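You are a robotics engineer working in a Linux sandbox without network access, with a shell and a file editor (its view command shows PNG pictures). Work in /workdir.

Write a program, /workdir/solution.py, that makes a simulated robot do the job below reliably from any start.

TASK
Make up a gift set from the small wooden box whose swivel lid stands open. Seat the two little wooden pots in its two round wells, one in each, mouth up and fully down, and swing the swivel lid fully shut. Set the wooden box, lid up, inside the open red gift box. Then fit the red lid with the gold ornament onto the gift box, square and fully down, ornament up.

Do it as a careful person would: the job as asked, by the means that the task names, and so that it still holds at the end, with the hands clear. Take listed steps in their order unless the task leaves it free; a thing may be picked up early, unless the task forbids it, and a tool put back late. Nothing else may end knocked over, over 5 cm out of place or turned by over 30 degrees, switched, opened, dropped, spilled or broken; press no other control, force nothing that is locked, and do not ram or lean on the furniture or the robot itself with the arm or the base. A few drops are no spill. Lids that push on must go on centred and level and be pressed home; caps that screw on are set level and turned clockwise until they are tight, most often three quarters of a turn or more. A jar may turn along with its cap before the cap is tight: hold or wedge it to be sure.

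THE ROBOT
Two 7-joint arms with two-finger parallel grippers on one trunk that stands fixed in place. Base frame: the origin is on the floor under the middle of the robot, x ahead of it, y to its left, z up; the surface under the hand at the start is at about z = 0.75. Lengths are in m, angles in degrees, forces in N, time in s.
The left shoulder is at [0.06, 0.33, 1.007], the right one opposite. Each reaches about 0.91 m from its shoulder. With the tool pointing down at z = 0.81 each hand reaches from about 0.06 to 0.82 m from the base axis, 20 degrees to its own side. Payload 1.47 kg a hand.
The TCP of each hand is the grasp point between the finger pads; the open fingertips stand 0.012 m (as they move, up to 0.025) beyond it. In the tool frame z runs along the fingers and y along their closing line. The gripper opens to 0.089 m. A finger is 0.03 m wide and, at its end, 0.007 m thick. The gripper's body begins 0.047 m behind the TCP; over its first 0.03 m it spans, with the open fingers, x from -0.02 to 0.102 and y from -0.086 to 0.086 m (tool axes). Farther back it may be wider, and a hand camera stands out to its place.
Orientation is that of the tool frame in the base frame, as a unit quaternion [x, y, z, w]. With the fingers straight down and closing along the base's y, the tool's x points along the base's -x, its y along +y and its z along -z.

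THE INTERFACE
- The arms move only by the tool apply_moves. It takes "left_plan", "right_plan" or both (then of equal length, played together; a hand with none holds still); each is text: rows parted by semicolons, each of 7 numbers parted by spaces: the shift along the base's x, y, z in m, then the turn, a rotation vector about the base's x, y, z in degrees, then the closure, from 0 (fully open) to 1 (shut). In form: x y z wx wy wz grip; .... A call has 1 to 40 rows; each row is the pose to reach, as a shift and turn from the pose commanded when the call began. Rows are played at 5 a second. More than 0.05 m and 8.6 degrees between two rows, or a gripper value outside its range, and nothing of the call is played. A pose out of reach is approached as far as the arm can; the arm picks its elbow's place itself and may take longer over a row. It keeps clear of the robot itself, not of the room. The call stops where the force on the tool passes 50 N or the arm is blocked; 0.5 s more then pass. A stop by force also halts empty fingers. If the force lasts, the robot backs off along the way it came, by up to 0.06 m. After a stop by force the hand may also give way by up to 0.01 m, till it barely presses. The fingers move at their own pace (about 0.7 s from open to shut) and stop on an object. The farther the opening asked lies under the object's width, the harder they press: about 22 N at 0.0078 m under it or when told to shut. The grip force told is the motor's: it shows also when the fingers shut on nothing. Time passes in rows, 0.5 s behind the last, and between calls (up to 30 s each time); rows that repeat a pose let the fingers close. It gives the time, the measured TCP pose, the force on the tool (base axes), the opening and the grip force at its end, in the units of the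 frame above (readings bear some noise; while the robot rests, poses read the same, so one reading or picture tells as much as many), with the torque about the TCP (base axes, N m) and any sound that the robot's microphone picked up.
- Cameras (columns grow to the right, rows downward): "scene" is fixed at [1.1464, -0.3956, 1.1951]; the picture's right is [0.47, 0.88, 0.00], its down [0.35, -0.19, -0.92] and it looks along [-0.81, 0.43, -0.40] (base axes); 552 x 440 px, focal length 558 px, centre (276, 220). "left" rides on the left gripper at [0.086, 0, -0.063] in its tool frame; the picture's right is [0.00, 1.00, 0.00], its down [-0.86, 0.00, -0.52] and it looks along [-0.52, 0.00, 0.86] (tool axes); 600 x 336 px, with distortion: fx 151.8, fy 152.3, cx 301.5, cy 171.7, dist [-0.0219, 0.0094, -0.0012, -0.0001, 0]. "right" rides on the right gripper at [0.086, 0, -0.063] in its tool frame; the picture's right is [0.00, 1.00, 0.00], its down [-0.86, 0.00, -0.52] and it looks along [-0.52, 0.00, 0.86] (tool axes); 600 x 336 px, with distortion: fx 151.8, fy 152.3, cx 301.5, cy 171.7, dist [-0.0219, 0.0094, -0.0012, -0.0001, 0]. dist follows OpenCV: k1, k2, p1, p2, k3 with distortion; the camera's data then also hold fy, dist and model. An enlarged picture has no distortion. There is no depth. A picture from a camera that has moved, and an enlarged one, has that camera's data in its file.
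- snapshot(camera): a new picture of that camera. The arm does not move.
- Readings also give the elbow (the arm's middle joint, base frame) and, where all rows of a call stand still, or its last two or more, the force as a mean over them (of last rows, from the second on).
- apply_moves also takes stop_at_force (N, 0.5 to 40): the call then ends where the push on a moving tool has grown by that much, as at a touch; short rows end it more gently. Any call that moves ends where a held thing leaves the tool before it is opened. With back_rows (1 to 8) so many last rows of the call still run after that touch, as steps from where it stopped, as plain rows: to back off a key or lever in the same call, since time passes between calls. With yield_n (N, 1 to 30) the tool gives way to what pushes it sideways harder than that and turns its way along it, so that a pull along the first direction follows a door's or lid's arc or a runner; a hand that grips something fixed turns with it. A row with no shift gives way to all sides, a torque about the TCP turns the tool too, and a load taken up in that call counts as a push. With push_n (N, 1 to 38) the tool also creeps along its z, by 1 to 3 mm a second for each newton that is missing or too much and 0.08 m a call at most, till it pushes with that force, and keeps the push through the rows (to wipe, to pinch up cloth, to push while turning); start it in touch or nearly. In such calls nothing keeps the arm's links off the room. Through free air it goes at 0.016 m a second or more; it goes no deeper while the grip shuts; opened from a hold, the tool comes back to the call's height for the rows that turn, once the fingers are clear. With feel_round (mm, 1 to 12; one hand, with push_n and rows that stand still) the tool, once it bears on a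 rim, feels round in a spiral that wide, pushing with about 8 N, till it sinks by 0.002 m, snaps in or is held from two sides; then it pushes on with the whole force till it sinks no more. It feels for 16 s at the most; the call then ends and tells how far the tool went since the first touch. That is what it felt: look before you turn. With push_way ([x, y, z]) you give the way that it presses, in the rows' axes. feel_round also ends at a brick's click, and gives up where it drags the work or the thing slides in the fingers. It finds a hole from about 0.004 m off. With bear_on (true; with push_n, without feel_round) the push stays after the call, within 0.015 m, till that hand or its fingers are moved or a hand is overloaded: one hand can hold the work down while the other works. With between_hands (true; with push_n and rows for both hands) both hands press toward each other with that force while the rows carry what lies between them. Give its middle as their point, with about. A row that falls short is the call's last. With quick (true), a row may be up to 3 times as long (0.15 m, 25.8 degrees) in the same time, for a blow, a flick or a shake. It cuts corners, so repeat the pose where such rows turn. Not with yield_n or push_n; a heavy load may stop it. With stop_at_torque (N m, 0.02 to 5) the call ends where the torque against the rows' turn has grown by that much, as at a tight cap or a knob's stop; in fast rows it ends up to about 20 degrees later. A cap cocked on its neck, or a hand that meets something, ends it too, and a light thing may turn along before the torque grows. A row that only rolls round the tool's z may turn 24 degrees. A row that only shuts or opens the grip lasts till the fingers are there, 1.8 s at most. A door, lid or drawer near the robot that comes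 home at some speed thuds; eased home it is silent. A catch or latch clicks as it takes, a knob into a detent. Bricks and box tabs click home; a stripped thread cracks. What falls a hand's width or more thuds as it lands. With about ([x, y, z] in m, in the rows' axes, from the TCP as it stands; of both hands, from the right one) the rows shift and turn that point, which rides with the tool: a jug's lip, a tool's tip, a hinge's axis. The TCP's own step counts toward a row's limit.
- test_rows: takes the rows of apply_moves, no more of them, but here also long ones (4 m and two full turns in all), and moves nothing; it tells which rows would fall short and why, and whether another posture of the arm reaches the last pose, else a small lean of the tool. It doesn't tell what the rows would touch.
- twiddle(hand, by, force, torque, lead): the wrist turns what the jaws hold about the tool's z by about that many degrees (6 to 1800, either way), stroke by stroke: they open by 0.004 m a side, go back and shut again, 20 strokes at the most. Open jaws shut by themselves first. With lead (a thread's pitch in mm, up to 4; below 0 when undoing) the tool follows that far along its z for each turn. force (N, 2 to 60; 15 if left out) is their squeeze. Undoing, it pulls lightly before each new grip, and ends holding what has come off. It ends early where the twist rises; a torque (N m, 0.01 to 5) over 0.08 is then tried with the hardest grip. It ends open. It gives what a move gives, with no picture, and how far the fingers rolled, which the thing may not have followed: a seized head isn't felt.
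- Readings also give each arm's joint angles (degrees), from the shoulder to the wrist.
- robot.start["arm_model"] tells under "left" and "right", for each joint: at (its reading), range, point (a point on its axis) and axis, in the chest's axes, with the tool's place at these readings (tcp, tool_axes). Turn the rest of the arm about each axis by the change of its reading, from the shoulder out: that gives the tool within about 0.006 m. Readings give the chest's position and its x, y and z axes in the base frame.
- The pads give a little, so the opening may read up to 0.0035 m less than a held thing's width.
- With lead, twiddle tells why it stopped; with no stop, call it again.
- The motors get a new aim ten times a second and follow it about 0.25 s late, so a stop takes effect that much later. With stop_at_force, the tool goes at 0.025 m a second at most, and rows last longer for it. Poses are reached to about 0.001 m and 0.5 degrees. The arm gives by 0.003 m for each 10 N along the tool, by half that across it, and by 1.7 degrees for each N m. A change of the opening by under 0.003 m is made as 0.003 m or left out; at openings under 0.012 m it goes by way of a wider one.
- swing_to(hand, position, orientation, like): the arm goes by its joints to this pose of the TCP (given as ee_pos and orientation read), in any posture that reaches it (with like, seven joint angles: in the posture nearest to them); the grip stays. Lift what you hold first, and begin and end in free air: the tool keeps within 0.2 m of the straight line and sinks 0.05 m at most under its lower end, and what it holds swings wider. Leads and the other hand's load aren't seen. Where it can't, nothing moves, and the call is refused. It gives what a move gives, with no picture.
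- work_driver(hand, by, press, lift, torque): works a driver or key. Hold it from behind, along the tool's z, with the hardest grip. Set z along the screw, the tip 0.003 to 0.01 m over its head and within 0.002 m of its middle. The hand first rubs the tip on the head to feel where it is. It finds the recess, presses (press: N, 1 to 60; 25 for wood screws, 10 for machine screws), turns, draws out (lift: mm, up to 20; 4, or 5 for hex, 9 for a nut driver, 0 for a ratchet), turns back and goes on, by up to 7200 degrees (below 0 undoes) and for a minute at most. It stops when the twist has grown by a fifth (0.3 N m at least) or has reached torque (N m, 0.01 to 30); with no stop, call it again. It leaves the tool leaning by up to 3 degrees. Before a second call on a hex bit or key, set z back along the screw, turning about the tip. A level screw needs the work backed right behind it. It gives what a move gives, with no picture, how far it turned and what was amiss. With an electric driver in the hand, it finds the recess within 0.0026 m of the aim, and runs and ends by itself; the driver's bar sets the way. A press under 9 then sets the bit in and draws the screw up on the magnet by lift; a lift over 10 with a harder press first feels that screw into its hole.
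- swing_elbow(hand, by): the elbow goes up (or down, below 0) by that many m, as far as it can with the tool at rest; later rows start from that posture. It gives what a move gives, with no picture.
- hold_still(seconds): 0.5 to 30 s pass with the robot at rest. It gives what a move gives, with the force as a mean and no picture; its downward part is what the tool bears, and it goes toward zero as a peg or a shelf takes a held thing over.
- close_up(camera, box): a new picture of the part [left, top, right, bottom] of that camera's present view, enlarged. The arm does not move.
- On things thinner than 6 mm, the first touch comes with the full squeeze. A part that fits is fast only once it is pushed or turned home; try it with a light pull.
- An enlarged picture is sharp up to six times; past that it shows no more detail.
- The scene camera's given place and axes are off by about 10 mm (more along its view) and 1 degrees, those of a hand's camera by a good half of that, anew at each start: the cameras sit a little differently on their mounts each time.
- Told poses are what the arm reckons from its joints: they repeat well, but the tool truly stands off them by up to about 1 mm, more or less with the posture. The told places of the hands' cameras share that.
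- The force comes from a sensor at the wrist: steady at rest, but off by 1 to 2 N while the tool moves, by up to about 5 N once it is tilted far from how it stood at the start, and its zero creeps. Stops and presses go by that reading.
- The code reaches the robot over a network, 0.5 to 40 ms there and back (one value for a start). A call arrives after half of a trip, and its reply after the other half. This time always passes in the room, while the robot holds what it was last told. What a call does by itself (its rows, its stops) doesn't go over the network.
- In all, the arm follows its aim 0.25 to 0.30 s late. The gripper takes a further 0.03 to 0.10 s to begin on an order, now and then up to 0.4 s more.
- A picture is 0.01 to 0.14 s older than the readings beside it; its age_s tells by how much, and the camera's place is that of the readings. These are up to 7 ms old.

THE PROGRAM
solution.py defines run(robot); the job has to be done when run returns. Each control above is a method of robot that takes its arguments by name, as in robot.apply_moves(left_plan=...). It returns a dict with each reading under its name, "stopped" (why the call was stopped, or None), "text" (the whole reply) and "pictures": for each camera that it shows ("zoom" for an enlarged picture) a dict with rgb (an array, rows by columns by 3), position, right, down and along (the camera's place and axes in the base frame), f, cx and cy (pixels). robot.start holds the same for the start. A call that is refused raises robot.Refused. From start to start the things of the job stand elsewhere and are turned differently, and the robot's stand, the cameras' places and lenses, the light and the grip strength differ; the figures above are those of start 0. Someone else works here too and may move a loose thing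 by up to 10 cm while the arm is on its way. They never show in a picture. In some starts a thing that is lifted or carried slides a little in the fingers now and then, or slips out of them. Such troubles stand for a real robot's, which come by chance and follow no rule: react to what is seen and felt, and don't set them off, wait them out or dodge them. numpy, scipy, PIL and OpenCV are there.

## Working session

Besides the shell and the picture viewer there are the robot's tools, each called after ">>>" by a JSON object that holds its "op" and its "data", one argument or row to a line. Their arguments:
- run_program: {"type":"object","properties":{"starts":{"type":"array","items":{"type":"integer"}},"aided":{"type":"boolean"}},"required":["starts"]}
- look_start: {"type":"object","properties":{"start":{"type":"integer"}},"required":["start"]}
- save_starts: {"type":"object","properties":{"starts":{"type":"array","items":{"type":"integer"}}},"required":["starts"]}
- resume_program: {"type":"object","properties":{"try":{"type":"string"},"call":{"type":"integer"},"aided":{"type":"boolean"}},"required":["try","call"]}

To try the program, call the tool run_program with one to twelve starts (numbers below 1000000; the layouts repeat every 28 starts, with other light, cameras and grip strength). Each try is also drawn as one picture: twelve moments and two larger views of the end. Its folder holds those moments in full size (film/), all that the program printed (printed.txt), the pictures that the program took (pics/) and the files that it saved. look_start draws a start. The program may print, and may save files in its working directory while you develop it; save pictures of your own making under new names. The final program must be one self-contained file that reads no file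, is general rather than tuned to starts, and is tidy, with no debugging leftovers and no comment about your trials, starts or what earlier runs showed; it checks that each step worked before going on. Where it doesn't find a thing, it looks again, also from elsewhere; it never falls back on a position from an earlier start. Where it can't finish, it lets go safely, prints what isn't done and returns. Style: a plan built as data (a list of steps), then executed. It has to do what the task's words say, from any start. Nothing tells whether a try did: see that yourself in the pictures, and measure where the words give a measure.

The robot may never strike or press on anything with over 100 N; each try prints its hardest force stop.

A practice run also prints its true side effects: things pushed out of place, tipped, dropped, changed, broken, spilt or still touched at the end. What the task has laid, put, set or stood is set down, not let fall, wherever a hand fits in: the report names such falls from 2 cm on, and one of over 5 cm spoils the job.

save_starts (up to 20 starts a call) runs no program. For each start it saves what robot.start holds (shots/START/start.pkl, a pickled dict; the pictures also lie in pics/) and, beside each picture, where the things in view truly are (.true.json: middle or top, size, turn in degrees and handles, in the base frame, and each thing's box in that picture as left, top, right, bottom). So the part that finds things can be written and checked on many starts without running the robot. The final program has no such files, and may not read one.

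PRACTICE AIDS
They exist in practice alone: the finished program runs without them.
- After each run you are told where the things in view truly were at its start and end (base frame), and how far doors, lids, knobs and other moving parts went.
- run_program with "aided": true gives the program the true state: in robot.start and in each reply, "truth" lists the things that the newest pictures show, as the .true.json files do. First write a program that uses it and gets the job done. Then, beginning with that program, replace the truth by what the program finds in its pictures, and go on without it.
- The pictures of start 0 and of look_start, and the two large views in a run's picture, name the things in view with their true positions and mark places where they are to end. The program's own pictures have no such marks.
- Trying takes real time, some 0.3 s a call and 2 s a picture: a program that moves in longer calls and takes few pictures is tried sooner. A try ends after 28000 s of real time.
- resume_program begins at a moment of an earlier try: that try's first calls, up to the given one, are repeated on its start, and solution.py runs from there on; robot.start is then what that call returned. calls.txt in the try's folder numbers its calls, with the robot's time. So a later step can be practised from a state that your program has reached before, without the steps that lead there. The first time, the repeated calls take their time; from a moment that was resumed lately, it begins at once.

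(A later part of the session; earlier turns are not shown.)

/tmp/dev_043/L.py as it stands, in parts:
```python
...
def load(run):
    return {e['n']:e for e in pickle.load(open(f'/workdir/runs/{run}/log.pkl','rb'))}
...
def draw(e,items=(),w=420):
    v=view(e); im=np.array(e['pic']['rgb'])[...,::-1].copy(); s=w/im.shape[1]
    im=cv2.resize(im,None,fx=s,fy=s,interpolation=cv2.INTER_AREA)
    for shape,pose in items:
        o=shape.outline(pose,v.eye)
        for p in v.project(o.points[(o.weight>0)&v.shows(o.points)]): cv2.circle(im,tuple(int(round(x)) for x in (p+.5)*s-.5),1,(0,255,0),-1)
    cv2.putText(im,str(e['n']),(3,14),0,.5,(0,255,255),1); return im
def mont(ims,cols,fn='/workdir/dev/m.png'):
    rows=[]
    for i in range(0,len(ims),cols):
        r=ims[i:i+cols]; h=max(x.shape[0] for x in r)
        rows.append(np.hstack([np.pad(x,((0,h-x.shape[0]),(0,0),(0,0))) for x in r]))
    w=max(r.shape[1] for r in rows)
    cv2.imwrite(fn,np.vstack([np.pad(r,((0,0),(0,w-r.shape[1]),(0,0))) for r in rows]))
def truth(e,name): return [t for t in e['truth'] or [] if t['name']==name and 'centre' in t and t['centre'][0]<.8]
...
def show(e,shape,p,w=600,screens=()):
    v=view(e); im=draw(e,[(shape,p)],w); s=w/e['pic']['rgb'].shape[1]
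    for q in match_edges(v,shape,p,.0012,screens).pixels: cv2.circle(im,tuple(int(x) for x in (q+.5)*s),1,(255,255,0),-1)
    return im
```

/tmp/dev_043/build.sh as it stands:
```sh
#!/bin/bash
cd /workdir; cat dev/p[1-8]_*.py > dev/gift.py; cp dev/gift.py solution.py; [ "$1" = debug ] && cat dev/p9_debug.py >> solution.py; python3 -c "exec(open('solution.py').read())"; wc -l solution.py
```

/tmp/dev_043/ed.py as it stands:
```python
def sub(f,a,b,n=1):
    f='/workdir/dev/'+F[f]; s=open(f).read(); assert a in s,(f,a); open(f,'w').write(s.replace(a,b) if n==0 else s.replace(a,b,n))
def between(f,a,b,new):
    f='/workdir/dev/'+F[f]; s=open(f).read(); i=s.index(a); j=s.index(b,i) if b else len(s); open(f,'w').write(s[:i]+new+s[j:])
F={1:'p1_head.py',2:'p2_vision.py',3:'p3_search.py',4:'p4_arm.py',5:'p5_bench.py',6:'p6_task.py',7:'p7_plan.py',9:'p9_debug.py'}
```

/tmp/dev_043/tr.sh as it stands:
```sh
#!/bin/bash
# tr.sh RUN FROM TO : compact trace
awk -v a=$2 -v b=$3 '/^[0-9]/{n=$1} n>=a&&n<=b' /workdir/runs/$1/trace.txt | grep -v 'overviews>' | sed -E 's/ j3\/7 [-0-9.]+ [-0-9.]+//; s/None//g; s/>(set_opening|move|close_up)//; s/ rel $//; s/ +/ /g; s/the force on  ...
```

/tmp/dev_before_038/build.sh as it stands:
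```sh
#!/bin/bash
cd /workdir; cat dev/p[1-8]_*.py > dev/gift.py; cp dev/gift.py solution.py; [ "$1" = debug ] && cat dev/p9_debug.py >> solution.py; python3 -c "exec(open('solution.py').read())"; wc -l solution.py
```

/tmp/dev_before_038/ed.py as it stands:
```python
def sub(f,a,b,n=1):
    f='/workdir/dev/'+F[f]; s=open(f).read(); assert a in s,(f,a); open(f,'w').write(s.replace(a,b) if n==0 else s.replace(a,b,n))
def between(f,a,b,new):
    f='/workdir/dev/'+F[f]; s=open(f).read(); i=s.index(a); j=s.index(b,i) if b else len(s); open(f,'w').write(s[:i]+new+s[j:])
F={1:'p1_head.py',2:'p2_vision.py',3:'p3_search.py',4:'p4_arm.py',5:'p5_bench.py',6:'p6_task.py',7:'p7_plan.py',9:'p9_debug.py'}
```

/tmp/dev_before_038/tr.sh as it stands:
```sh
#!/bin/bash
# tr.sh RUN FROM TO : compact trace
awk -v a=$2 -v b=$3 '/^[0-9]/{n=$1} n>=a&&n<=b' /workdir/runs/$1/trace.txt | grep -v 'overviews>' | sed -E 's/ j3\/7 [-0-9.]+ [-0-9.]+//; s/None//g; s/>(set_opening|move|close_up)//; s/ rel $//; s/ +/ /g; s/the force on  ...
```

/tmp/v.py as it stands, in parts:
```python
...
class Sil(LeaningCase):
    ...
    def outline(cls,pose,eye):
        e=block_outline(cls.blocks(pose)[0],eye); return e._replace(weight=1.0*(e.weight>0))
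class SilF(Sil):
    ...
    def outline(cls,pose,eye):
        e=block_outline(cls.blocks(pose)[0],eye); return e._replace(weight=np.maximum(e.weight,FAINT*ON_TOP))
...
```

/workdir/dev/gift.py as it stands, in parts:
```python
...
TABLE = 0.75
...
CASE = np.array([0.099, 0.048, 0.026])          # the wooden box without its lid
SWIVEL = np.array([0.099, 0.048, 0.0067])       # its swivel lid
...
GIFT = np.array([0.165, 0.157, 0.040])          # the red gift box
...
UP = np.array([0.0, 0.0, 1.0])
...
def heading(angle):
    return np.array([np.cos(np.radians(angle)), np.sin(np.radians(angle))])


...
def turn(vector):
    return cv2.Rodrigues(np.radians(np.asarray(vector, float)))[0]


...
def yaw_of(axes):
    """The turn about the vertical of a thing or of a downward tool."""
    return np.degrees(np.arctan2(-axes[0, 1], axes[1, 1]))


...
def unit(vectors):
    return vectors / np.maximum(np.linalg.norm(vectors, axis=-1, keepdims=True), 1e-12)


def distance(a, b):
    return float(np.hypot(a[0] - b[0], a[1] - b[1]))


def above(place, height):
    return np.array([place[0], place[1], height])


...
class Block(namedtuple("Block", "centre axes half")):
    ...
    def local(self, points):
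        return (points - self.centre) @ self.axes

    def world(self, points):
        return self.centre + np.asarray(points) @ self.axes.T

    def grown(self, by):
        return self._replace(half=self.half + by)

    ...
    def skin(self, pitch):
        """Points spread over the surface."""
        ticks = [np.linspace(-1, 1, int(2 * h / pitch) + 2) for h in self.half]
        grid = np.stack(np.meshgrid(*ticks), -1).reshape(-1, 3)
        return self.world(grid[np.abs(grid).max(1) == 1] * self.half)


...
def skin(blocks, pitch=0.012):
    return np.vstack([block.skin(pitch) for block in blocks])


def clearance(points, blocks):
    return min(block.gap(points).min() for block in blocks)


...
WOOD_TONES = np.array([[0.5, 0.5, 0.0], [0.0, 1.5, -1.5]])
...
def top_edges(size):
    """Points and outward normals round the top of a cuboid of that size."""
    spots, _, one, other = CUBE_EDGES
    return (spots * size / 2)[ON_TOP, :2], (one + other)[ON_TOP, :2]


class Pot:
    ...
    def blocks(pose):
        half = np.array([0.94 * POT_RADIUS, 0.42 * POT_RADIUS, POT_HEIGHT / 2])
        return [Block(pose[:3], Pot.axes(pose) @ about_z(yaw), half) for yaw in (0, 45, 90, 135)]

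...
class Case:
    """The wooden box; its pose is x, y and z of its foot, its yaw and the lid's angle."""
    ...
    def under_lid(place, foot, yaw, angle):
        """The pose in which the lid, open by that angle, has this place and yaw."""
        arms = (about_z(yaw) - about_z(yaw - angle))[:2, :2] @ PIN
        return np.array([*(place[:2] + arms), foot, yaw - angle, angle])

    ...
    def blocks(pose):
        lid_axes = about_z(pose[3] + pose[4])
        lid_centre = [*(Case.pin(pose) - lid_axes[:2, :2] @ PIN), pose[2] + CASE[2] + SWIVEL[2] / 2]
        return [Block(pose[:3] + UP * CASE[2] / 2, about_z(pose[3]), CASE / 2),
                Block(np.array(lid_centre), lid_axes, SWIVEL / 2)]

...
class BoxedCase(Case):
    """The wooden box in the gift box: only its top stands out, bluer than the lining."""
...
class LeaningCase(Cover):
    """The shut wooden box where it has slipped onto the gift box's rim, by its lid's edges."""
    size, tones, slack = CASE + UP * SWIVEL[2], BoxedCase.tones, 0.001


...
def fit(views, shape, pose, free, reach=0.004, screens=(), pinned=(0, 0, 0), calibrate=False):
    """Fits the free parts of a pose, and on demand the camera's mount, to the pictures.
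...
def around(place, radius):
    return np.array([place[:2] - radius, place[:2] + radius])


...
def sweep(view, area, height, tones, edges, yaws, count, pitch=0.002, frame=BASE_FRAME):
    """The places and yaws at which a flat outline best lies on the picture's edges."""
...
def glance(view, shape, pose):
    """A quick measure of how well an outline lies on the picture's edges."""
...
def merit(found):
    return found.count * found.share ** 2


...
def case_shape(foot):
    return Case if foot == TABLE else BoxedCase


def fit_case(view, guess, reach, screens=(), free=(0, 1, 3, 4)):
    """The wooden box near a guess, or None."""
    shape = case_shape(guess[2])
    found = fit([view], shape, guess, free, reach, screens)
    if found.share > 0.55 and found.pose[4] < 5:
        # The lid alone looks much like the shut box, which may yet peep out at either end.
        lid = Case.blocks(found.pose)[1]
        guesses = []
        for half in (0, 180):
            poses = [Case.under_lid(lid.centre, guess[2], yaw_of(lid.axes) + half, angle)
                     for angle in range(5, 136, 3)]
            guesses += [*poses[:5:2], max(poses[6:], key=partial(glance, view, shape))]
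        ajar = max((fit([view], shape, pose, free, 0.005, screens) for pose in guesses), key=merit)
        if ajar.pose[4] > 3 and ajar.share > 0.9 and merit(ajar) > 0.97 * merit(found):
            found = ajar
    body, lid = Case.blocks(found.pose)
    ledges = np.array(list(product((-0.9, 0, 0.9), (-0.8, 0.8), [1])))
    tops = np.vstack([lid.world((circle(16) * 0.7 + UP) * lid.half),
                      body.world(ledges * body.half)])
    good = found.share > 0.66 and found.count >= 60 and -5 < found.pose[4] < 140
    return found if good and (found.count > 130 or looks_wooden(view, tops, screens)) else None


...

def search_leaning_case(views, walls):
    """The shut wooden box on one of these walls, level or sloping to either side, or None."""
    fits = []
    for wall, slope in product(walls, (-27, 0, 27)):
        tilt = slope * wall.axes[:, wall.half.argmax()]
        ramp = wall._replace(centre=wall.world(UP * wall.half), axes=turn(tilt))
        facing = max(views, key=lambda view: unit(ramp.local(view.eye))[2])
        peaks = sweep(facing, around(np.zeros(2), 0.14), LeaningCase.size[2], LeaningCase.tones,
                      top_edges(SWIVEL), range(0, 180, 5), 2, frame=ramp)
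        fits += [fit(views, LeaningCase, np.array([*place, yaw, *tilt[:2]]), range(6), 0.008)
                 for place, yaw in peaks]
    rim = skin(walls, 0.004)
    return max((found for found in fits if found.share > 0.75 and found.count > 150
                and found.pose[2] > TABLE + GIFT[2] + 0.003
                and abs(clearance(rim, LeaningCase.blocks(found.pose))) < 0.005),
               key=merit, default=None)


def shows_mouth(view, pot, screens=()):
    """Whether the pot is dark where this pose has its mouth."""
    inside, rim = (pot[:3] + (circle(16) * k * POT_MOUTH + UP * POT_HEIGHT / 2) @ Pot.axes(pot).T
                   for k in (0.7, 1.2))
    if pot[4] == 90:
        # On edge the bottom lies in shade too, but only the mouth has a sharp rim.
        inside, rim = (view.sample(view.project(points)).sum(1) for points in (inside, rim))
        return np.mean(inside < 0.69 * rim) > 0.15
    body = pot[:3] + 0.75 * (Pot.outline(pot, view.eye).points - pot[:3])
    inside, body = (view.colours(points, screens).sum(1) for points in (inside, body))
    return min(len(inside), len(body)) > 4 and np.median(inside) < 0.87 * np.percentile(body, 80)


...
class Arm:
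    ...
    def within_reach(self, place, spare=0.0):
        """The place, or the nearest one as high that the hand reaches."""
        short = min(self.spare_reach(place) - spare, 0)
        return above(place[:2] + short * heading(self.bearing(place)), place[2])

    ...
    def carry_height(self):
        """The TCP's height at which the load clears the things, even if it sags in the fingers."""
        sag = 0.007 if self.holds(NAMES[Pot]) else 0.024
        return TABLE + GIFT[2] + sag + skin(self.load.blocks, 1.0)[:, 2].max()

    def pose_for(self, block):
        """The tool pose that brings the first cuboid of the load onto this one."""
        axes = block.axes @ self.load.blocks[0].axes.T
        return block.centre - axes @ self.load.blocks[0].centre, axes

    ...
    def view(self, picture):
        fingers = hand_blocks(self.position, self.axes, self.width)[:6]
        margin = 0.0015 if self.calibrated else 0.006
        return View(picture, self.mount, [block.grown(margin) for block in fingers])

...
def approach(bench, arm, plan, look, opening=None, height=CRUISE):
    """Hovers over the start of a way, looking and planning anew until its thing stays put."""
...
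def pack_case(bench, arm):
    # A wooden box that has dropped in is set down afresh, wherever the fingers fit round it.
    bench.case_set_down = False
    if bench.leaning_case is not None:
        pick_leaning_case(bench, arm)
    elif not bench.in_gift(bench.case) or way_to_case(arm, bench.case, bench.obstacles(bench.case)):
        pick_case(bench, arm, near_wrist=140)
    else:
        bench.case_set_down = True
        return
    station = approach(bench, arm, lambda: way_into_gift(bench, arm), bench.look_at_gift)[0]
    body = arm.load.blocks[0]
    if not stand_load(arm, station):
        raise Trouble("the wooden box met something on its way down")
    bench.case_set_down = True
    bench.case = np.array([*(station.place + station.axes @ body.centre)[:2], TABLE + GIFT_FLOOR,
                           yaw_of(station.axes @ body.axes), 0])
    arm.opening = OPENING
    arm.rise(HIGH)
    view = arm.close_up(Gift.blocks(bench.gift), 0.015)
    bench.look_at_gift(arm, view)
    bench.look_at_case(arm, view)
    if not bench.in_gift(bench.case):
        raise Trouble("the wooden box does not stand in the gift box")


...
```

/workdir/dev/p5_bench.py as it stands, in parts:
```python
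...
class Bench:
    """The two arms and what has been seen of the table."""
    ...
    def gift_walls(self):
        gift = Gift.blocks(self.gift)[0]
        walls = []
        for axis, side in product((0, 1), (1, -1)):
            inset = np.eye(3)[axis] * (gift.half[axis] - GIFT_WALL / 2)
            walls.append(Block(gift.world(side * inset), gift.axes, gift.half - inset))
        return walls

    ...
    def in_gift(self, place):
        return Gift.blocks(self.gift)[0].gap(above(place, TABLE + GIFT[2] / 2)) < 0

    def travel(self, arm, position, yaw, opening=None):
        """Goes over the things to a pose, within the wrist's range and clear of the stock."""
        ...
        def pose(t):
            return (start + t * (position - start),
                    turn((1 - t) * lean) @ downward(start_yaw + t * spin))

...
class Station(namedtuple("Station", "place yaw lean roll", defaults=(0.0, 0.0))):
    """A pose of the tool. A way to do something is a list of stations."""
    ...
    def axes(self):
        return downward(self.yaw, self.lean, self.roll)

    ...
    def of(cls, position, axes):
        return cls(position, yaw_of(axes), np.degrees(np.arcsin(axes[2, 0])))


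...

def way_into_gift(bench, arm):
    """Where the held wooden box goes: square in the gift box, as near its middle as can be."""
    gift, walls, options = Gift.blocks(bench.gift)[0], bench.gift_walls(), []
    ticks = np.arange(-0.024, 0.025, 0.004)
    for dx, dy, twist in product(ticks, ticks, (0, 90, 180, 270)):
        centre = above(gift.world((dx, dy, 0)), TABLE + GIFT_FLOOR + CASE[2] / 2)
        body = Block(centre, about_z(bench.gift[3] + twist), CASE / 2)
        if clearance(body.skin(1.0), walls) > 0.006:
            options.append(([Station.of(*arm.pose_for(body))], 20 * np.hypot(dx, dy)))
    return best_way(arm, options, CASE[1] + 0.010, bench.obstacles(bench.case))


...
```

```bash
cd /workdir; python3 - <<'E'
import sys; sys.path.insert(0,'dev')
from ed import *
sub(2,'''    size, tones, slack = CASE + UP * SWIVEL[2], BoxedCase.tones, 0.001
''','''    size, slack = CASE + UP * SWIVEL[2], 0.001
    # Sloping away from the light, the lid may be darker than what lies round it.
    tones = np.vstack([WOOD_TONES, BoxedCase.tones, -WOOD_TONES[:1], -BoxedCase.tones])
''')
between(3,'def search_leaning_case(','def shows_mouth(','''def search_leaning_case(views, walls):
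    """The shut wooden box on one of these walls, level or sloping to either side, or None."""
    def rests_on_rim(pose):
        return (pose[2] > TABLE + GIFT[2] + 0.003
                and abs(clearance(skin(walls, 0.004), LeaningCase.blocks(pose))) < 0.005)

    screens, fits = [wall.grown(0.002) for wall in walls], []
    for wall, slope in product(walls, (-33, -25, 0, 25, 33)):
        tilt = slope * wall.axes[:, wall.half.argmax()]
        ramp = wall._replace(centre=wall.world(UP * wall.half), axes=turn(tilt))
        facing = max(views, key=lambda view: unit(ramp.local(view.eye))[2])
        peaks = sweep(facing, around(np.zeros(2), 0.13), LeaningCase.size[2], WOOD_TONES[:1],
                      top_edges(SWIVEL), range(0, 180, 5), 2, frame=ramp)
        guesses = [np.array([*place, yaw, *tilt[:2]]) for place, yaw in peaks]
        fits += [fit(views, LeaningCase, guess, range(6), 0.010, screens) for guess in guesses]
    return max((found for found in fits
                if found.share > 0.72 and found.count > 150 and rests_on_rim(found.pose)),
               key=merit, default=None)


''')
E
bash dev/build.sh; bash dev/tr.sh 047_start8 224 245 | grep -v "T wooden pot\|find_leaning" | head -60; echo; bash dev/tr.sh 047_start5 246 252 | grep -v "T wooden pot\|find_leaning" | head -30
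```

```text
1978 solution.py
224 snapshot _state
225 366.2 pick_case>reach_for>approach>travel [0.6202, 0.0307, 0.8448] yaw -90.2 w 0.062
226 close_up pick_case>reach_for>approach>look>look_at_case
 fit BoxedCase [0.6202 0.0307 0.754 ] [88.4 1.7] 1.00 120.0 d [0.6 0.3 0. ] 
 fit BoxedCase [0.62 0.0306 0.754 ] [88.8 1.4] 1.00 120.0 d [-2.9 -1.1 0. ] 
 fit BoxedCase [0.6274 0.033 0.754 ] [79.6 10.6] 0.74 123.0 d [-0.4 -0.1 0. ] 
 fit BoxedCase [0.6297 0.0334 0.754 ] [76.9 13.3] 0.77 136.0 d [-3.2 -0.5 0. ] 
 fit BoxedCase [0.672 0.0207 0.754 ] [23.2 66.9] 0.60 134.0 d [-0.7 0.6 0. ] 
 fit BoxedCase [0.6132 0.0281 0.754 ] [263.2 7. ] 0.95 133.0 d [-1.6 -0.5 0. ] 
 fit BoxedCase [0.6105 0.0274 0.754 ] [259.9 10.3] 0.84 129.0 d [0.6 0.1 0. ] 
 fit BoxedCase [0.6057 0.0265 0.754 ] [254.1 16.1] 0.83 137.0 d [0.8 0.1 0. ] 
 fit BoxedCase [0.6004 0.0262 0.754 ] [247.9 22.3] 0.78 131.0 d [0.6 0. 0. ] 
235 381.2 survey_wooden_things>swing [0.6202, 0.0305, 0.9206] yaw 7.7 w 0.0889
236 close_up survey_wooden_things
237 387.0 survey_wooden_things>inspect_case>study_case>approach>travel [0.6229, 0.0337, 0.8443] yaw -94.5 w 0.062
238 close_up survey_wooden_things>inspect_case>study_case>approach>look_at_case
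 fit BoxedCase [0.62 0.0305 0.754 ] [88.8 1.3] 1.00 120.0 d [-3.2 -1.1 0. ] 
 fit BoxedCase [0.6199 0.0304 0.754 ] [88.9 1.2] 1.00 120.0 d [-3.1 -1.1 0. ] 
 fit BoxedCase [0.6285 0.0331 0.754 ] [78.4 11.7] 0.72 125.0 d [0.6 0.1 0. ] 
 fit BoxedCase [0.6316 0.0336 0.754 ] [74.7 15.4] 0.74 135.0 d [-1.3 -0.2 0. ] 
 fit BoxedCase [0.6714 0.0212 0.754 ] [24.3 65.8] 0.58 132.0 d [ 0.5 -0.5 0. ] 
 fit BoxedCase [0.6147 0.0284 0.754 ] [264.8 5.3] 0.98 127.0 d [-0.3 -0.1 0. ] 
 fit BoxedCase [0.6091 0.027 0.754 ] [258. 12.1] 0.85 134.0 d [-0.9 -0.2 0. ] 
 fit BoxedCase [0.6056 0.0264 0.754 ] [253.8 16.3] 0.83 135.0 d [0.6 0.1 0. ] 
 fit BoxedCase [0.6004 0.026 0.754 ] [247.8 22.4] 0.81 128.0 d [0.5 0. 0. ] 
239 388.1 shut_case>approach>travel [0.619, 0.0395, 0.8453] yaw -90.2 w 0.062
240 close_up shut_case>approach>look_at_case
 fit BoxedCase [0.6139 0.0281 0.754 ] [263.6 6.6] 0.95 132.0 d [-0.8 -0.4 0. ] 
241 390.7 shut_case>descend>feel [0.6196, 0.04, 0.8061] yaw -90.3 w 0.062
242 392.1 shut_case>pinch [0.6192, 0.0398, 0.806] yaw -89.8 w 0.048
243 393.9 shut_case [0.6125, 0.0368, 0.8058] yaw -103.3 w 0.048
244 395.4 shut_case [0.6123, 0.0367, 0.8058] yaw -103.3 w 0.062
245 396.5 shut_case>rise [0.6109, 0.0364, 0.8401] yaw -103.3 w 0.062

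247 378.9 survey_wooden_things>swing [0.62, 0.0307, 0.9206] yaw 7.8 w 0.0888
248 close_up survey_wooden_things
249 381.6 survey_wooden_things>inspect_case>study_case>approach>travel [0.6333, -0.0166, 0.8442] yaw 0.7 w 0.0621
250 close_up survey_wooden_things>inspect_case>study_case>approach>look_at_case
 fit BoxedCase [ 0.6342 -0.0187 0.754 ] [-1.6 12.4] 0.87 140.0 d [ 0.1 -2.1 0. ] 
```

```bash
cd /workdir; python3 - <<'E'
import sys; sys.path.insert(0,'dev')
from L import *
A=load('047_start8'); B=load('047_start5')
a=np.array([0.6132,0.0281,0.754,263.2,7.]); b=np.array([0.6342,-0.0187,0.754,-1.6,12.4])
mont([draw(A[226],[],600),show(A[226],BoxedCase,a),draw(B[250],[],600),show(B[250],BoxedCase,b)],2)
E
```

```text
(no output)
```

View /workdir/dev/m.png

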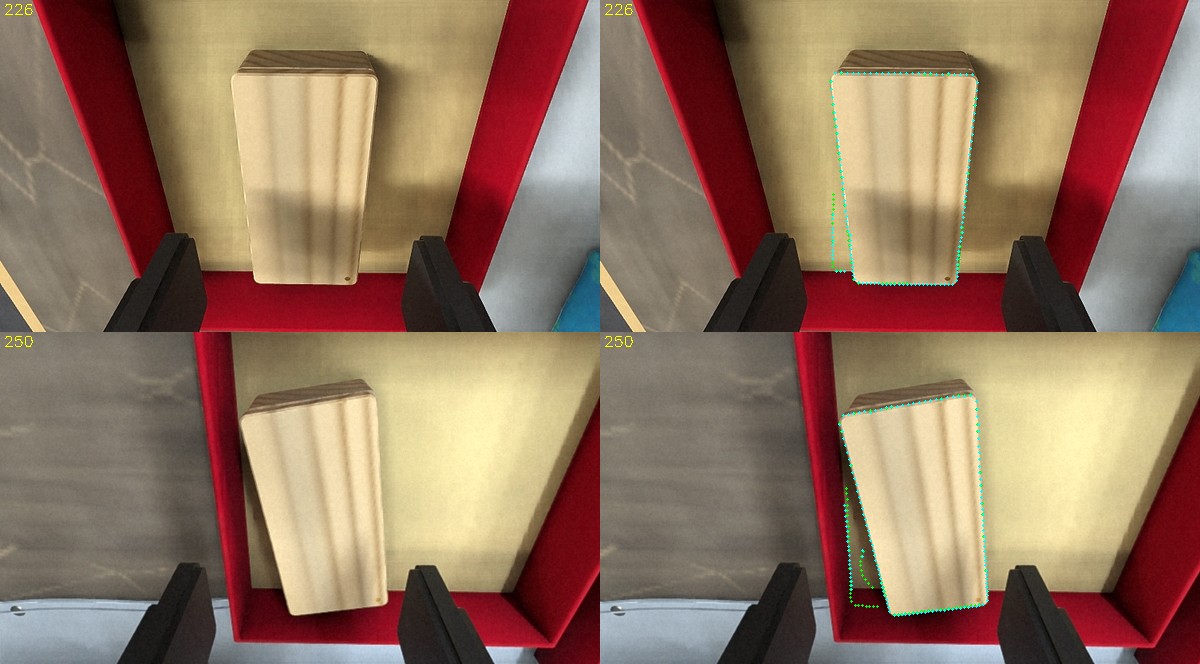

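```bash
cd /workdir; cat > /tmp/aj.py <<'E'
import sys,glob,os; sys.path.insert(0,'/workdir/dev')
from L import *
import multiprocessing as mp
cv2.setNumThreads(1)
def job(run):
    try: L=load(run)
    except Exception as e: return []
    out=[]
    for e in L.values():
        if 'st' not in e or e.get('case') is None or 'gift' not in e or 'cal' not in e: continue
        st=[s for s in e['st'] if s!='close_up']
        if st[-1] not in('look_at_case','pack_case') or e['case'][4]>30 or e.get('held'): continue
        l=truth(e,'swivel lid'); now=l[0]['now'] if l else None
        v=view(e); guess=e['case']; shape=case_shape(guess[2]); free=(0,1,3,4)
        screens=[w.grown(.002) for w in Bench.gift_walls(type('B',(),dict(gift=e['gift'])))]
        f0=fit([v],shape,guess,free,.007,screens)
        if f0.share<.55: continue
        lid=Case.blocks(f0.pose)[1]
        found=f0 if f0.pose[4]<5 else fit([v],shape,Case.under_lid(lid.centre,guess[2],yaw_of(lid.axes),0),(0,1,3),.003,screens)
        guesses=[]
        for half in (0,180):
            poses=[Case.under_lid(lid.centre,guess[2],yaw_of(lid.axes)+half,a) for a in range(5,136,3)]
            guesses+=[*poses[:5:2],max(poses[6:],key=partial(glance,v,shape))]
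        ajar=max((fit([v],shape,p,free,.005,screens) for p in guesses),key=merit)
        said=ajar.pose[4]>3 and ajar.share>.9 and merit(ajar)>.97*merit(found)
        n=lambda p:shape.outline(p,v.eye).weight.sum()
        g0,g1=glance(v,shape,found.pose),glance(v,shape,ajar.pose)
        out.append((run,e['n'],shape.__name__,now,bool(said),round(found.pose[4],1),round(ajar.pose[4],1),round(ajar.share,2),round(g0/n(found.pose),2),round(g1-g0,1),round(n(ajar.pose)-n(found.pose),1)))
    return out
runs=[os.path.basename(os.path.dirname(f)) for f in sorted(glob.glob('/workdir/runs/0[2-4]*/log.pkl'))]
with mp.Pool(2) as p: R=sum(p.map(job,runs),[])
pickle.dump(R,open('/tmp/aj.pkl','wb'))
print(Counter((r[2],r[4]) for r in R))
for r in R:
    if r[4] or (r[3] or 0)>1.5 or r[5]>3: print(*r)
E
OMP_NUM_THREADS=1 python3 /tmp/aj.py
```

```text
Counter({('Case', False): 230, ('BoxedCase', False): 180, ('Case', True): 15, ('BoxedCase', True): 9})
022_start2 80 Case 4.2 True 1.2 4.4 1.0 0.86 -1.7 -3.0
024_start15 73 Case 2.4 False 1.0 1.0 0.98 0.88 0.9 1.0
024_start15 77 Case 2.4 False 0.9 2.7 0.97 0.85 -6.4 -6.9
028_start39 71 Case 4.5 True 1.0 5.0 1.0 0.85 -2.0 -4.0
028_start39 75 Case 4.5 True 0.9 4.7 1.0 0.82 -2.6 -4.9
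030_start53 103 Case 77.5 True -0.6 77.1 0.93 0.81 92.1 104.8
030_start53 106 Case 77.5 True -0.8 77.6 1.0 0.85 59.8 90.8
030_start54 125 Case 2.1 False 2.4 2.4 1.0 0.88 0.0 0.0
030_start54 127 Case 2.1 False 2.5 1.5 0.98 0.88 1.1 1.1
031_start58 161 Case 11.1 True -0.8 11.2 0.98 0.83 0.3 0.3
031_start58 163 Case 11.1 True -0.8 11.2 1.0 0.84 1.4 1.3
031_start58 176 Case 11.1 True -0.8 11.3 0.99 0.83 1.0 1.3
031_start58 178 Case 11.1 True -0.8 11.2 0.99 0.83 1.3 1.3
031_start58 191 Case 11.1 True 0.8 11.2 0.98 0.83 1.2 1.2
031_start58 193 Case 11.1 True 0.9 11.2 1.0 0.84 4.3 4.2
031_start58 206 Case 11.1 True 0.0 11.2 0.99 0.86 38.5 47.1
031_start58 208 Case 11.1 True 0.0 11.2 1.0 0.83 12.4 14.2
031_start62 118 Case 5.2 True -4.6 5.2 1.0 0.86 1.0 1.0
037_start66 71 Case None True -0.8 3.7 1.0 0.88 -8.2 -8.1
042_start77 89 Case 1.6 False 1.0 1.6 0.98 0.89 -4.4 -4.9
042_start77 92 Case 1.6 False 0.7 1.6 1.0 0.89 -5.4 -6.1
045_start6 288 BoxedCase 26.7 True 0.0 26.7 0.98 0.75 63.3 90.0
045_start6 290 BoxedCase 26.7 True 0.0 26.6 1.0 0.7 58.3 83.0
045_start6 431 Case 1.8 False 0.9 1.5 0.62 0.34 0.0 0.0
047_start8 226 BoxedCase 0.1 True 1.7 7.0 0.95 0.6 6.9 20.0
047_start8 238 BoxedCase 0.1 True 1.3 5.3 0.98 0.59 4.1 10.0
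047_start8 240 BoxedCase 0.1 True 0.0 9.7 0.93 0.57 9.3 32.0
047_start8 250 BoxedCase 0.3 True -2.3 3.0 1.0 0.65 0.0 0.0
047_start8 264 BoxedCase 0.3 True 0.9 4.4 0.98 0.67 3.2 6.0
047_start8 276 BoxedCase 0.3 True 1.9 4.7 0.98 0.66 4.8 9.0
047_start8 278 BoxedCase 0.3 True 0.3 4.7 0.98 0.66 5.9 11.0
```

```bash
cd /workdir; python3 - <<'E'
import sys; sys.path.insert(0,'dev')
from L import *
A=load('047_start8'); ims=[]
for n in (250,264,276):
    e=A[n]; v=view(e); screens=[w.grown(.002) for w in Bench.gift_walls(type('B',(),dict(gift=e['gift'])))]
    f=fit_case(v,e['case'],.007,screens); print(n,e['st'],f.pose,f.share)
    b=np.array(e['pic']['rgb'])[...,2]; b=cv2.resize(b,None,fx=420/b.shape[1],fy=420/b.shape[1],interpolation=cv2.INTER_AREA)
    ims+=[draw(e,[],420),show(e,BoxedCase,f.pose,420),cv2.cvtColor(cv2.convertScaleAbs(b,alpha=1.5),cv2.COLOR_GRAY2BGR)]
mont(ims,3)
E
```

```text
250 ['pack_case', 'pick_case', 'reach_for', 'approach', 'look', 'look_at_case', 'close_up'] [   0.6074    0.0264    0.754  -105.5952    3.0026] 1.0
264 ['pack_case', 'pick_case', 'reach_for', 'approach', 'look', 'look_at_case', 'close_up'] [  0.6064   0.0263   0.754  253.0276   4.4195] 0.9841269841269841
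276 ['survey_wooden_things', 'inspect_case', 'study_case', 'approach', 'look_at_case', 'close_up'] [   0.6062    0.0264    0.754  -107.2591    4.7039] 0.984251968503937
```

View /workdir/dev/m.png

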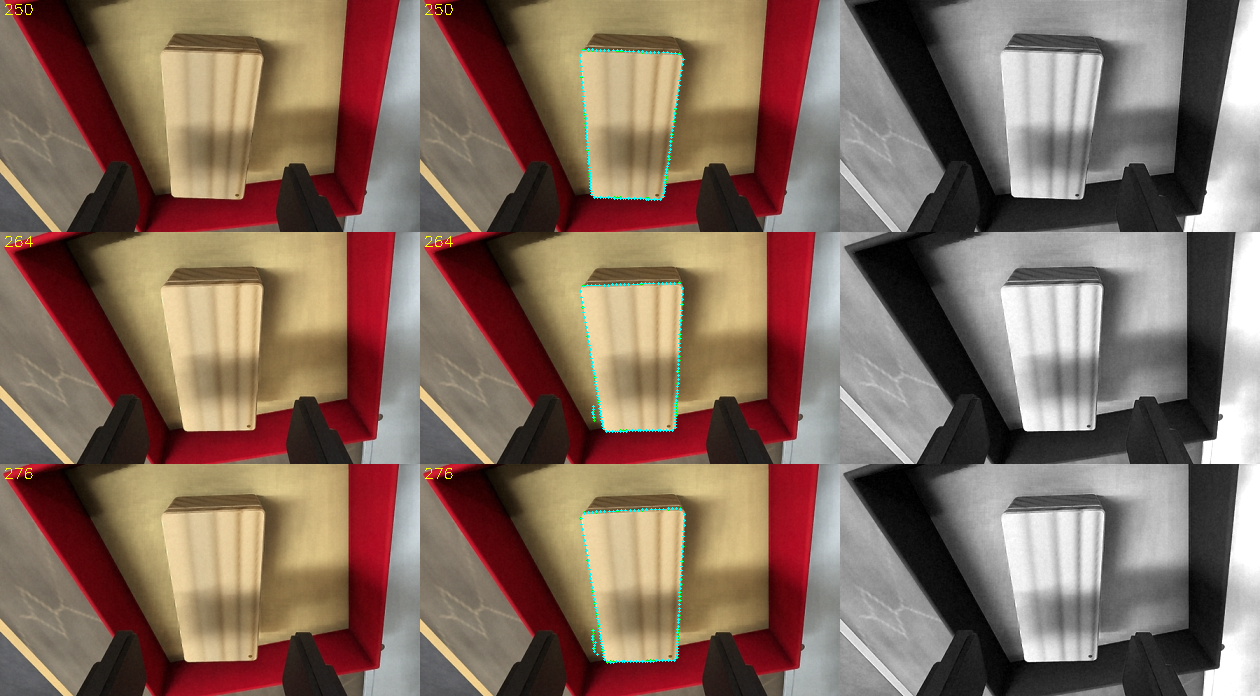

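```bash
cd /workdir; python3 - <<'E'
import sys; sys.path.insert(0,'dev')
from ed import *
between(3,'def fit_case(','    body, lid = Case.blocks(found.pose)','''def shut_or_ajar(view, found, screens, free):
    """The lid alone looks much like the shut box, which may yet peep out at either end."""
    foot, lid = found.pose[2], Case.blocks(found.pose)[1]
    shape, guesses, odds = case_shape(foot), [found.pose], 0.97
    for half in (0, 180):
        poses = [Case.under_lid(lid.centre, foot, yaw_of(lid.axes) + half, angle)
                 for angle in range(5, 136, 3)]
        guesses += [*poses[:5:2], max(poses[6:], key=partial(glance, view, shape))]
    ajar = max((fit([view], shape, pose, free, 0.005, screens) for pose in guesses), key=merit)
    if shape is BoxedCase:
        # Edges of the lining may pass for the box, so here ajar has to fit clearly better.
        shut = Case.under_lid(lid.centre, foot, yaw_of(lid.axes), 0)
        found, odds = fit([view], shape, shut, (0, 1, 3), 0.003, screens), 1.08
    is_ajar = ajar.pose[4] > 3 and ajar.share > 0.9 and merit(ajar) > odds * merit(found)
    return ajar if is_ajar else found


def fit_case(view, guess, reach, screens=(), free=(0, 1, 3, 4)):
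    """The wooden box near a guess, or None."""
    shape = case_shape(guess[2])
    found = fit([view], shape, guess, free, reach, screens)
    if found.share > 0.55 and found.pose[4] < (20 if shape is BoxedCase else 5):
        found = shut_or_ajar(view, found, screens, free)
''')
sub(5,'''def way_into_gift(''','''def entry_side(bench, arm):
    """The outward normal of the gift box's wall that the load crosses, never the stock's side."""
    sides = [heading(bench.gift[3] + twist) for twist in (0, 90, 180, 270)]
    return max((side for side in sides if side[0] < 0.2),
               key=lambda side: side @ (arm.taken_from[:2] - bench.gift[:2]))


def way_into_gift(''')
sub(5,'''            options.append(([Station.of(*arm.pose_for(body))], 20 * np.hypot(dx, dy)))
''','''            sideways = abs(body.axes[:2, 1] @ side)
            options.append(([Station.of(*arm.pose_for(body))], 20 * np.hypot(dx, dy) + sideways))
''')
sub(5,'''    ticks = np.arange(-0.024, 0.025, 0.004)
''','''    ticks, side = np.arange(-0.024, 0.025, 0.004), entry_side(bench, arm)
''')
sub(6,'''    station = approach(bench, arm, lambda: way_into_gift''','''    way = way_into_gift(bench, arm)
    if way and not bench.in_gift(arm.aim):
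        # It crosses the rim end first: should it fall there sideways, it would tumble over.
        before = above(way[0].place[:2] + 0.135 * entry_side(bench, arm), arm.carry_height())
        bench.travel(arm, arm.within_reach(before), way[0].yaw)
    station = approach(bench, arm, lambda: way_into_gift''')
E
bash dev/build.sh; cat > /tmp/aj2.py <<'E'
import sys,glob,os; sys.path.insert(0,'/workdir/dev')
from L import *
import multiprocessing as mp
cv2.setNumThreads(1)
R=pickle.load(open('/tmp/aj.pkl','rb'))
def job(run):
    L=load(run); out=[]
    for r in R:
        if r[0]!=run: continue
        e=L[r[1]]; screens=[w.grown(.002) for w in Bench.gift_walls(type('B',(),dict(gift=e['gift'])))]
        f=fit_case(view(e),e['case'],.007,screens)
        if not f or (f.pose[4]>3)!=((r[3] or 0)>3): out.append((r[:4],f and (round(f.pose[4],1),round(f.share,2))))
    return out
with mp.Pool(2) as p: print(*sum(p.map(job,sorted({r[0] for r in R})),[]),sep='\n')
print(len(R))
E
OMP_NUM_THREADS=1 python3 /tmp/aj2.py; cat runs/043_start96/printed.txt; cat dev/mock.py | head -120
```

```text
1999 solution.py
(('030_start53', 128, 'Case', 0.0), None)
(('036_start58', 104, 'Case', 0.0), None)
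(('037_start66', 71, 'Case', None), (np.float64(3.7), np.float64(1.0)))
(('037_start69', 117, 'Case', None), None)
(('040_start41', 151, 'Case', -0.0), None)
(('042_start87', 108, 'Case', -0.0), None)
(('045_start4', 274, 'Case', -0.0), None)
(('045_start6', 431, 'Case', 1.8), None)
(('047_start3', 70, 'Case', -0.0), None)
(('047_start8', 380, 'Case', -0.0), None)
(('047_start8', 401, 'Case', -0.0), None)
(('047_start8', 422, 'Case', -0.0), None)
434
seat a pot in the well by the pin: the pot does not stand mouth up on the floor of its well
fit the red lid on the gift box: the fingers did not close on the red lid
The gift set is made up.
"""Kinematic stand-in for the robot: checks the program's logic and planning only."""
import sys,pickle,json,glob,io,contextlib,traceback,os
os.environ['OMP_NUM_THREADS']='1'; os.environ['OPENBLAS_NUM_THREADS']='1'
sys.path.insert(0,'/workdir/dev')
import gift as G
from gift import *
cv2.setNumThreads(1)
import os; HARD=os.environ.get('HARD')
def layout(n):
    T={}
    for k in (n%28,n%28+28):
        for f in glob.glob(f'/workdir/shots/{k}/**/*.true.json',recursive=True):
            d=json.load(open(f)); d=d if isinstance(d,list) else d.get('things',d)
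            for t in d:
                if 'centre' in t and t['centre'][0]<.8 and t['centre'][2]<.79: T[t['name'],tuple(t['centre'])]=t
    g=lambda nm:[t for (a,_),t in T.items() if a==nm]
    c,gi,co=g('filled wooden box')[0],g('red gift box')[0],g('red gift box lid')[0]
    return (np.array([*c['centre'][:2],.75,c['yaw'],120.]),np.array([*gi['centre'][:2],.79,90.,0,0]),
            np.array([*co['centre'][:2],.75+COVER[2],co['yaw'],0,0]),[Pot.standing(t['centre'],.75) for t in g('wooden pot')][:2])
class Mock:
    class Refused(Exception): pass
    def __init__(s,n,events=(),verbose=False):
        s.rng=np.random.default_rng(n); s.start=pickle.load(open(f'/workdir/shots/{n%28}/start.pkl','rb'))
        s.case,s.gift,s.cover,s.pots=layout(n); s.front=s.gift[0]-.2; s.back=s.gift[0]+.16
        s.H={}; s.notes=[]; s.events=dict(events); s.n=0; s.v=verbose
        for h in SIDE:
            p=np.array(s.start[h+'_ee_pos']); R=Rotation.from_quat(s.start[h+'_orientation']).as_matrix(); c=s.start['pictures'][h]; c['dist']=[0]*5
            s.H[h]=dict(p=p,R=R,w=OPENING,held=None,cp=R.T@(c['position']-p),cR=R.T@np.stack([c[k] for k in('right','down','along')],1),m=s.rng.normal(0,1,6)*([.003]*3+[.3]*3),run=0)
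    def note(s,t):
        if not s.notes or s.notes[-1].split(' ',1)[1]!=t: s.notes.append(f'{s.n} {t}'); s.v and print('  #',s.notes[-1],'>'.join(f.name for f in traceback.extract_stack() if f.filename.endswith('gift.py')))
    def walls(s):
        b=Bench.__new__(Bench); b.gift=s.gift; return b.gift_walls()
    def knob(s):
        b=Cover.blocks(s.cover)[0]; return Block(b.world([0,0,b.half[2]+.008]),b.axes,np.array([.0085,.0085,.008]))
    def things(s):
        return {'case':Case.blocks(s.case),'gift':s.walls(),'cover':Cover.blocks(s.cover)+[s.knob()],0:Pot.blocks(s.pots[0]),1:Pot.blocks(s.pots[1]),
                'stock':[Block(np.array([s.back+.1,0,.75]),np.eye(3),np.array([.1,.45,.135]))]}
    def pose(s,k): return s.pots[k] if k in(0,1) else getattr(s,k)
    def inside(s,k): return [i for i in(0,1) if k in('case','gift') and Case.blocks(s.case)[0].gap(s.pots[i][:3])<0 and (k=='case' or abs(s.case[2]-.754)<1e-4)]+(['case'] if k=='gift' and abs(s.case[2]-.754)<1e-4 else [])
    def shift(s,k,d,dy=0,c=None,I=None):
        c=s.pose(k)[:3].copy() if c is None else c
        for j in [k]+(s.inside(k) if I is None else I):
            p=s.pose(j); p[:3]=c+about_z(dy)@(p[:3]-c)+d; p[3]+=dy
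    def support(s,k):
        p=s.pose(k); g=Gift.blocks(s.gift)[0]; z=.754 if g.gap(above(p,.77))<0 else .75
        if k=='cover':
            if distance(p,s.gift)>.16: return .75
            return .794-COVER[2] if distance(p,s.gift)<.003 and abs(wrap(p[3]-s.gift[3],180))<1.2 else .79
        if k in(0,1):
            b,l=Case.blocks(s.case)
            if p[2]>l.centre[2] and l.gap(above(p,l.centre[2]))<0: return s.case[2]+.0327
            if b.gap(above(p,b.centre[2]))<0: return s.case[2]+(.0025 if min(distance(p,Case.well(s.case,i)) for i in(0,1))<.004 else .026)
        return z
    def bottom(s,k):
        p=s.pose(k)
        if k in(0,1): t=np.radians(p[4]); return p[2]-(.0089*abs(np.sin(t))+np.hypot(.0077*np.sin(t),.0085*np.cos(t)))
        return p[2]-(COVER[2] if k=='cover' else 0)
    def settle(s,k):
        if k in(0,1): s.pots[k][4]=0 if s.pots[k][4]<70 else 90 if s.pots[k][4]<110 else 180
        d=s.support(k)-s.bottom(k); s.shift(k,UP*d); return -d
    def displace(s,k,r):
        I=s.inside(k)
        for _ in range(200):
            d=np.array([*heading(s.rng.uniform(-40,100) if HARD else s.rng.uniform(0,360))*s.rng.uniform(.6 if HARD and _<100 else .3,1)*r,0]); dy=s.rng.uniform(-40,40); s.shift(k,d,dy,I=I); T=s.things()
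            if s.pose(k)[0]>s.front+(.02 if k in(0,1) else .05) and clearance(skin(T[k]),[b for j in T if j!=k and j not in I for b in T[j]]+(Gift.blocks(s.gift) if k!='gift' else []))>.002 and not (k=='gift' and any(s.support(j)==.754 and s.bottom(j)<.752 for j in(0,1,'case'))): return
            s.shift(k,-d,-dy,I=I)
    def reply(s,stopped=None):
        r={'stopped':stopped,'text':'','clock':s.n}
        for h,H in s.H.items():
            w=H['p']-SHOULDER[h]; j=(SIDE[h]*(yaw_of(H['R'])-np.degrees(np.arctan2(w[1],w[0]))))%360-180
            r.update({h+'_ee_pos':H['p'].tolist(),h+'_orientation':Rotation.from_matrix(H['R']).as_quat(),h+'_width':H['w'],h+'_joint angles':[0]*6+[j],h+'_force':[0,0,0]})
        return r
    def step(s,h,p,R,guard):
        H=s.H[h]; k=H['held']; dR=R@H['R'].T; dy=wrap(yaw_of(R)-yaw_of(H['R'])); old=H['p']; d=p-old
        wr=p-R[:,2]*.15; 
        if np.hypot(max(distance(wr,SHOULDER[h])-.076,0),wr[2]+.097-1.007)>.655: s.note('out of reach'); return 'short'
        if k=='lid': s.case[4]=max(s.case[4]+dy,0)
        elif k in(0,1):
            q=s.pots[k]; a=dR@Pot.axes(q)[:,2]; q[:3]=p+dR@(q[:3]-old); q[3:]=np.degrees([np.arctan2(a[1],a[0]),np.arccos(np.clip(a[2],-1,1))])
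        elif k is not None: q=s.pose(k); s.shift(k,p+dR@(q[:3]-old)-q[:3],dy)
        H['p'],H['R']=p,R
        if abs(s.reply()[h+'_joint angles'][6])>176: s.note('WRIST LIMIT')
        for j in list(s.events):
            if j[0]=='move' and j[1]!=k and distance(p,s.pose(j[1]))<.05 and p[2]<s.events[j]: del s.events[j]; s.displace(j[1],.1); s.note(f'moved {j[1]}')
            if j[0]=='slip' and j[1]==k:
                H['run']+=np.linalg.norm(d)
                if H['run']>s.events[j][0]:
                    e=s.events.pop(j); H['held']=None; H['w']-=.01
                    if k in(0,1): s.pots[k][3:]=s.rng.uniform(0,360),e[1]
                    if len(e)>2: q=s.pose(k); s.shift(k,np.array([*e[2](s)[:2],q[2]])-q[:3]); s.settle(k)
                    else: s.shift(k,UP*(.75-s.bottom(k))); s.displace(k,.08)
                    s.note(f'slipped {k}'); return 'left'
        if k not in(None,'lid') and s.bottom(k)<s.support(k)-2e-4 and d[2]<1e-5:
            if not guard or s.bottom(k)<s.support(k)-.003: s.note(f'LOAD {k} RAMMED')
            if guard: return 'force'
        if p[2]<.93:
            pts=p+hand_skin(round(H['w'],3))@R.T
            if pts[:,2].min()<.75:
                s.note('TABLE'); 
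                if guard and d[2]<0: return 'force'
            for j,bl in s.things().items():
                if j==k or (k=='lid' and j in('case',0,1)): continue
                q=pts
                if j=='case': q=pts[np.min([np.linalg.norm(pts[:,:2]-Case.well(s.case,i)[:2],axis=1) for i in(0,1)],0)>.019]
                if clearance(q,bl)<-2e-4:
                    if j in(0,1) and s.pots[j][4]==90 and abs(d[2])<1e-4:
                        s.pots[j][4]=0 if d[:2]@heading(s.pots[j][3])<0 else 180
                        if j not in s.inside('case'): s.pots[j][:2]+=unit(d[:2])*.017
                        s.settle(j); s.note('toppled'); continue
                    if not(j in s.inside('case')+['case','cover'] and H['w']<.01 and guard): s.note(f'HIT {j}')
                    if guard and d[2]<1e-5: return 'force'
                if k not in(None,'lid') and abs(d[2])<.3*np.linalg.norm(d) and j not in s.inside(k) and (k,j)!=('cover','gift') and (k,j) not in((0,'case'),(1,'case')) and not(k=='cover' and j in s.inside('gift')) and clearance(skin(s.things()[k],.02),bl)<-5e-4: s.note(f'LOAD HIT {j}')
    def fingers(s,h,w):
        H=s.H[h]; k=H['held']
        if k is not None:
            if w>H['w']:
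                H['held']=None; H['w']=w
                if k!='lid' and s.settle(k)>.024: s.note(f'DROPPED {k}')
            return
        if w<H['w']:
```

```bash
cd /workdir; python3 - <<'E'
import sys,glob,os; sys.path.insert(0,'dev')
from L import *
for run,n in (('030_start53',128),('036_start58',104),('040_start41',151),('042_start87',108),('045_start4',274),('045_start6',431),('047_start3',70),('047_start8',380)):
    e=load(run)[n]; t=truth(e,'filled wooden box'); print(run,n,'off by %.0f mm'%(1e3*distance(e['case'],t[0]['centre'])),'tilt',t[0]['tilt'])
fs=sorted(glob.glob('runs/043_start96/pics/*_zoom.png'))[5:]
print(len(fs)); ims=[]
for f in fs[:24]:
    im=cv2.imread(f); s=315/im.shape[1]; im=cv2.resize(im,None,fx=s,fy=s,interpolation=cv2.INTER_AREA); cv2.putText(im,os.path.basename(f)[:3],(3,14),0,.5,(0,255,255),1); ims.append(im)
mont(ims,4)
E
(timeout 500 python3 dev/mock.py none 0 14 > /tmp/mk1.txt 2>&1 & timeout 500 python3 dev/mock.py none 14 28 > /tmp/mk2.txt 2>&1; wait); cat /tmp/mk1.txt /tmp/mk2.txt
```

```text
030_start53 128 off by 5 mm tilt 0
036_start58 104 off by 6 mm tilt 0
040_start41 151 off by 5 mm tilt 0
042_start87 108 off by 6 mm tilt 0
045_start4 274 off by 148 mm tilt 27
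045_start6 431 off by 12 mm tilt 25
047_start3 70 off by 5 mm tilt 0
047_start8 380 off by 21 mm tilt 90
36
none 14 clean of 14 
none 14 clean of 14 
```

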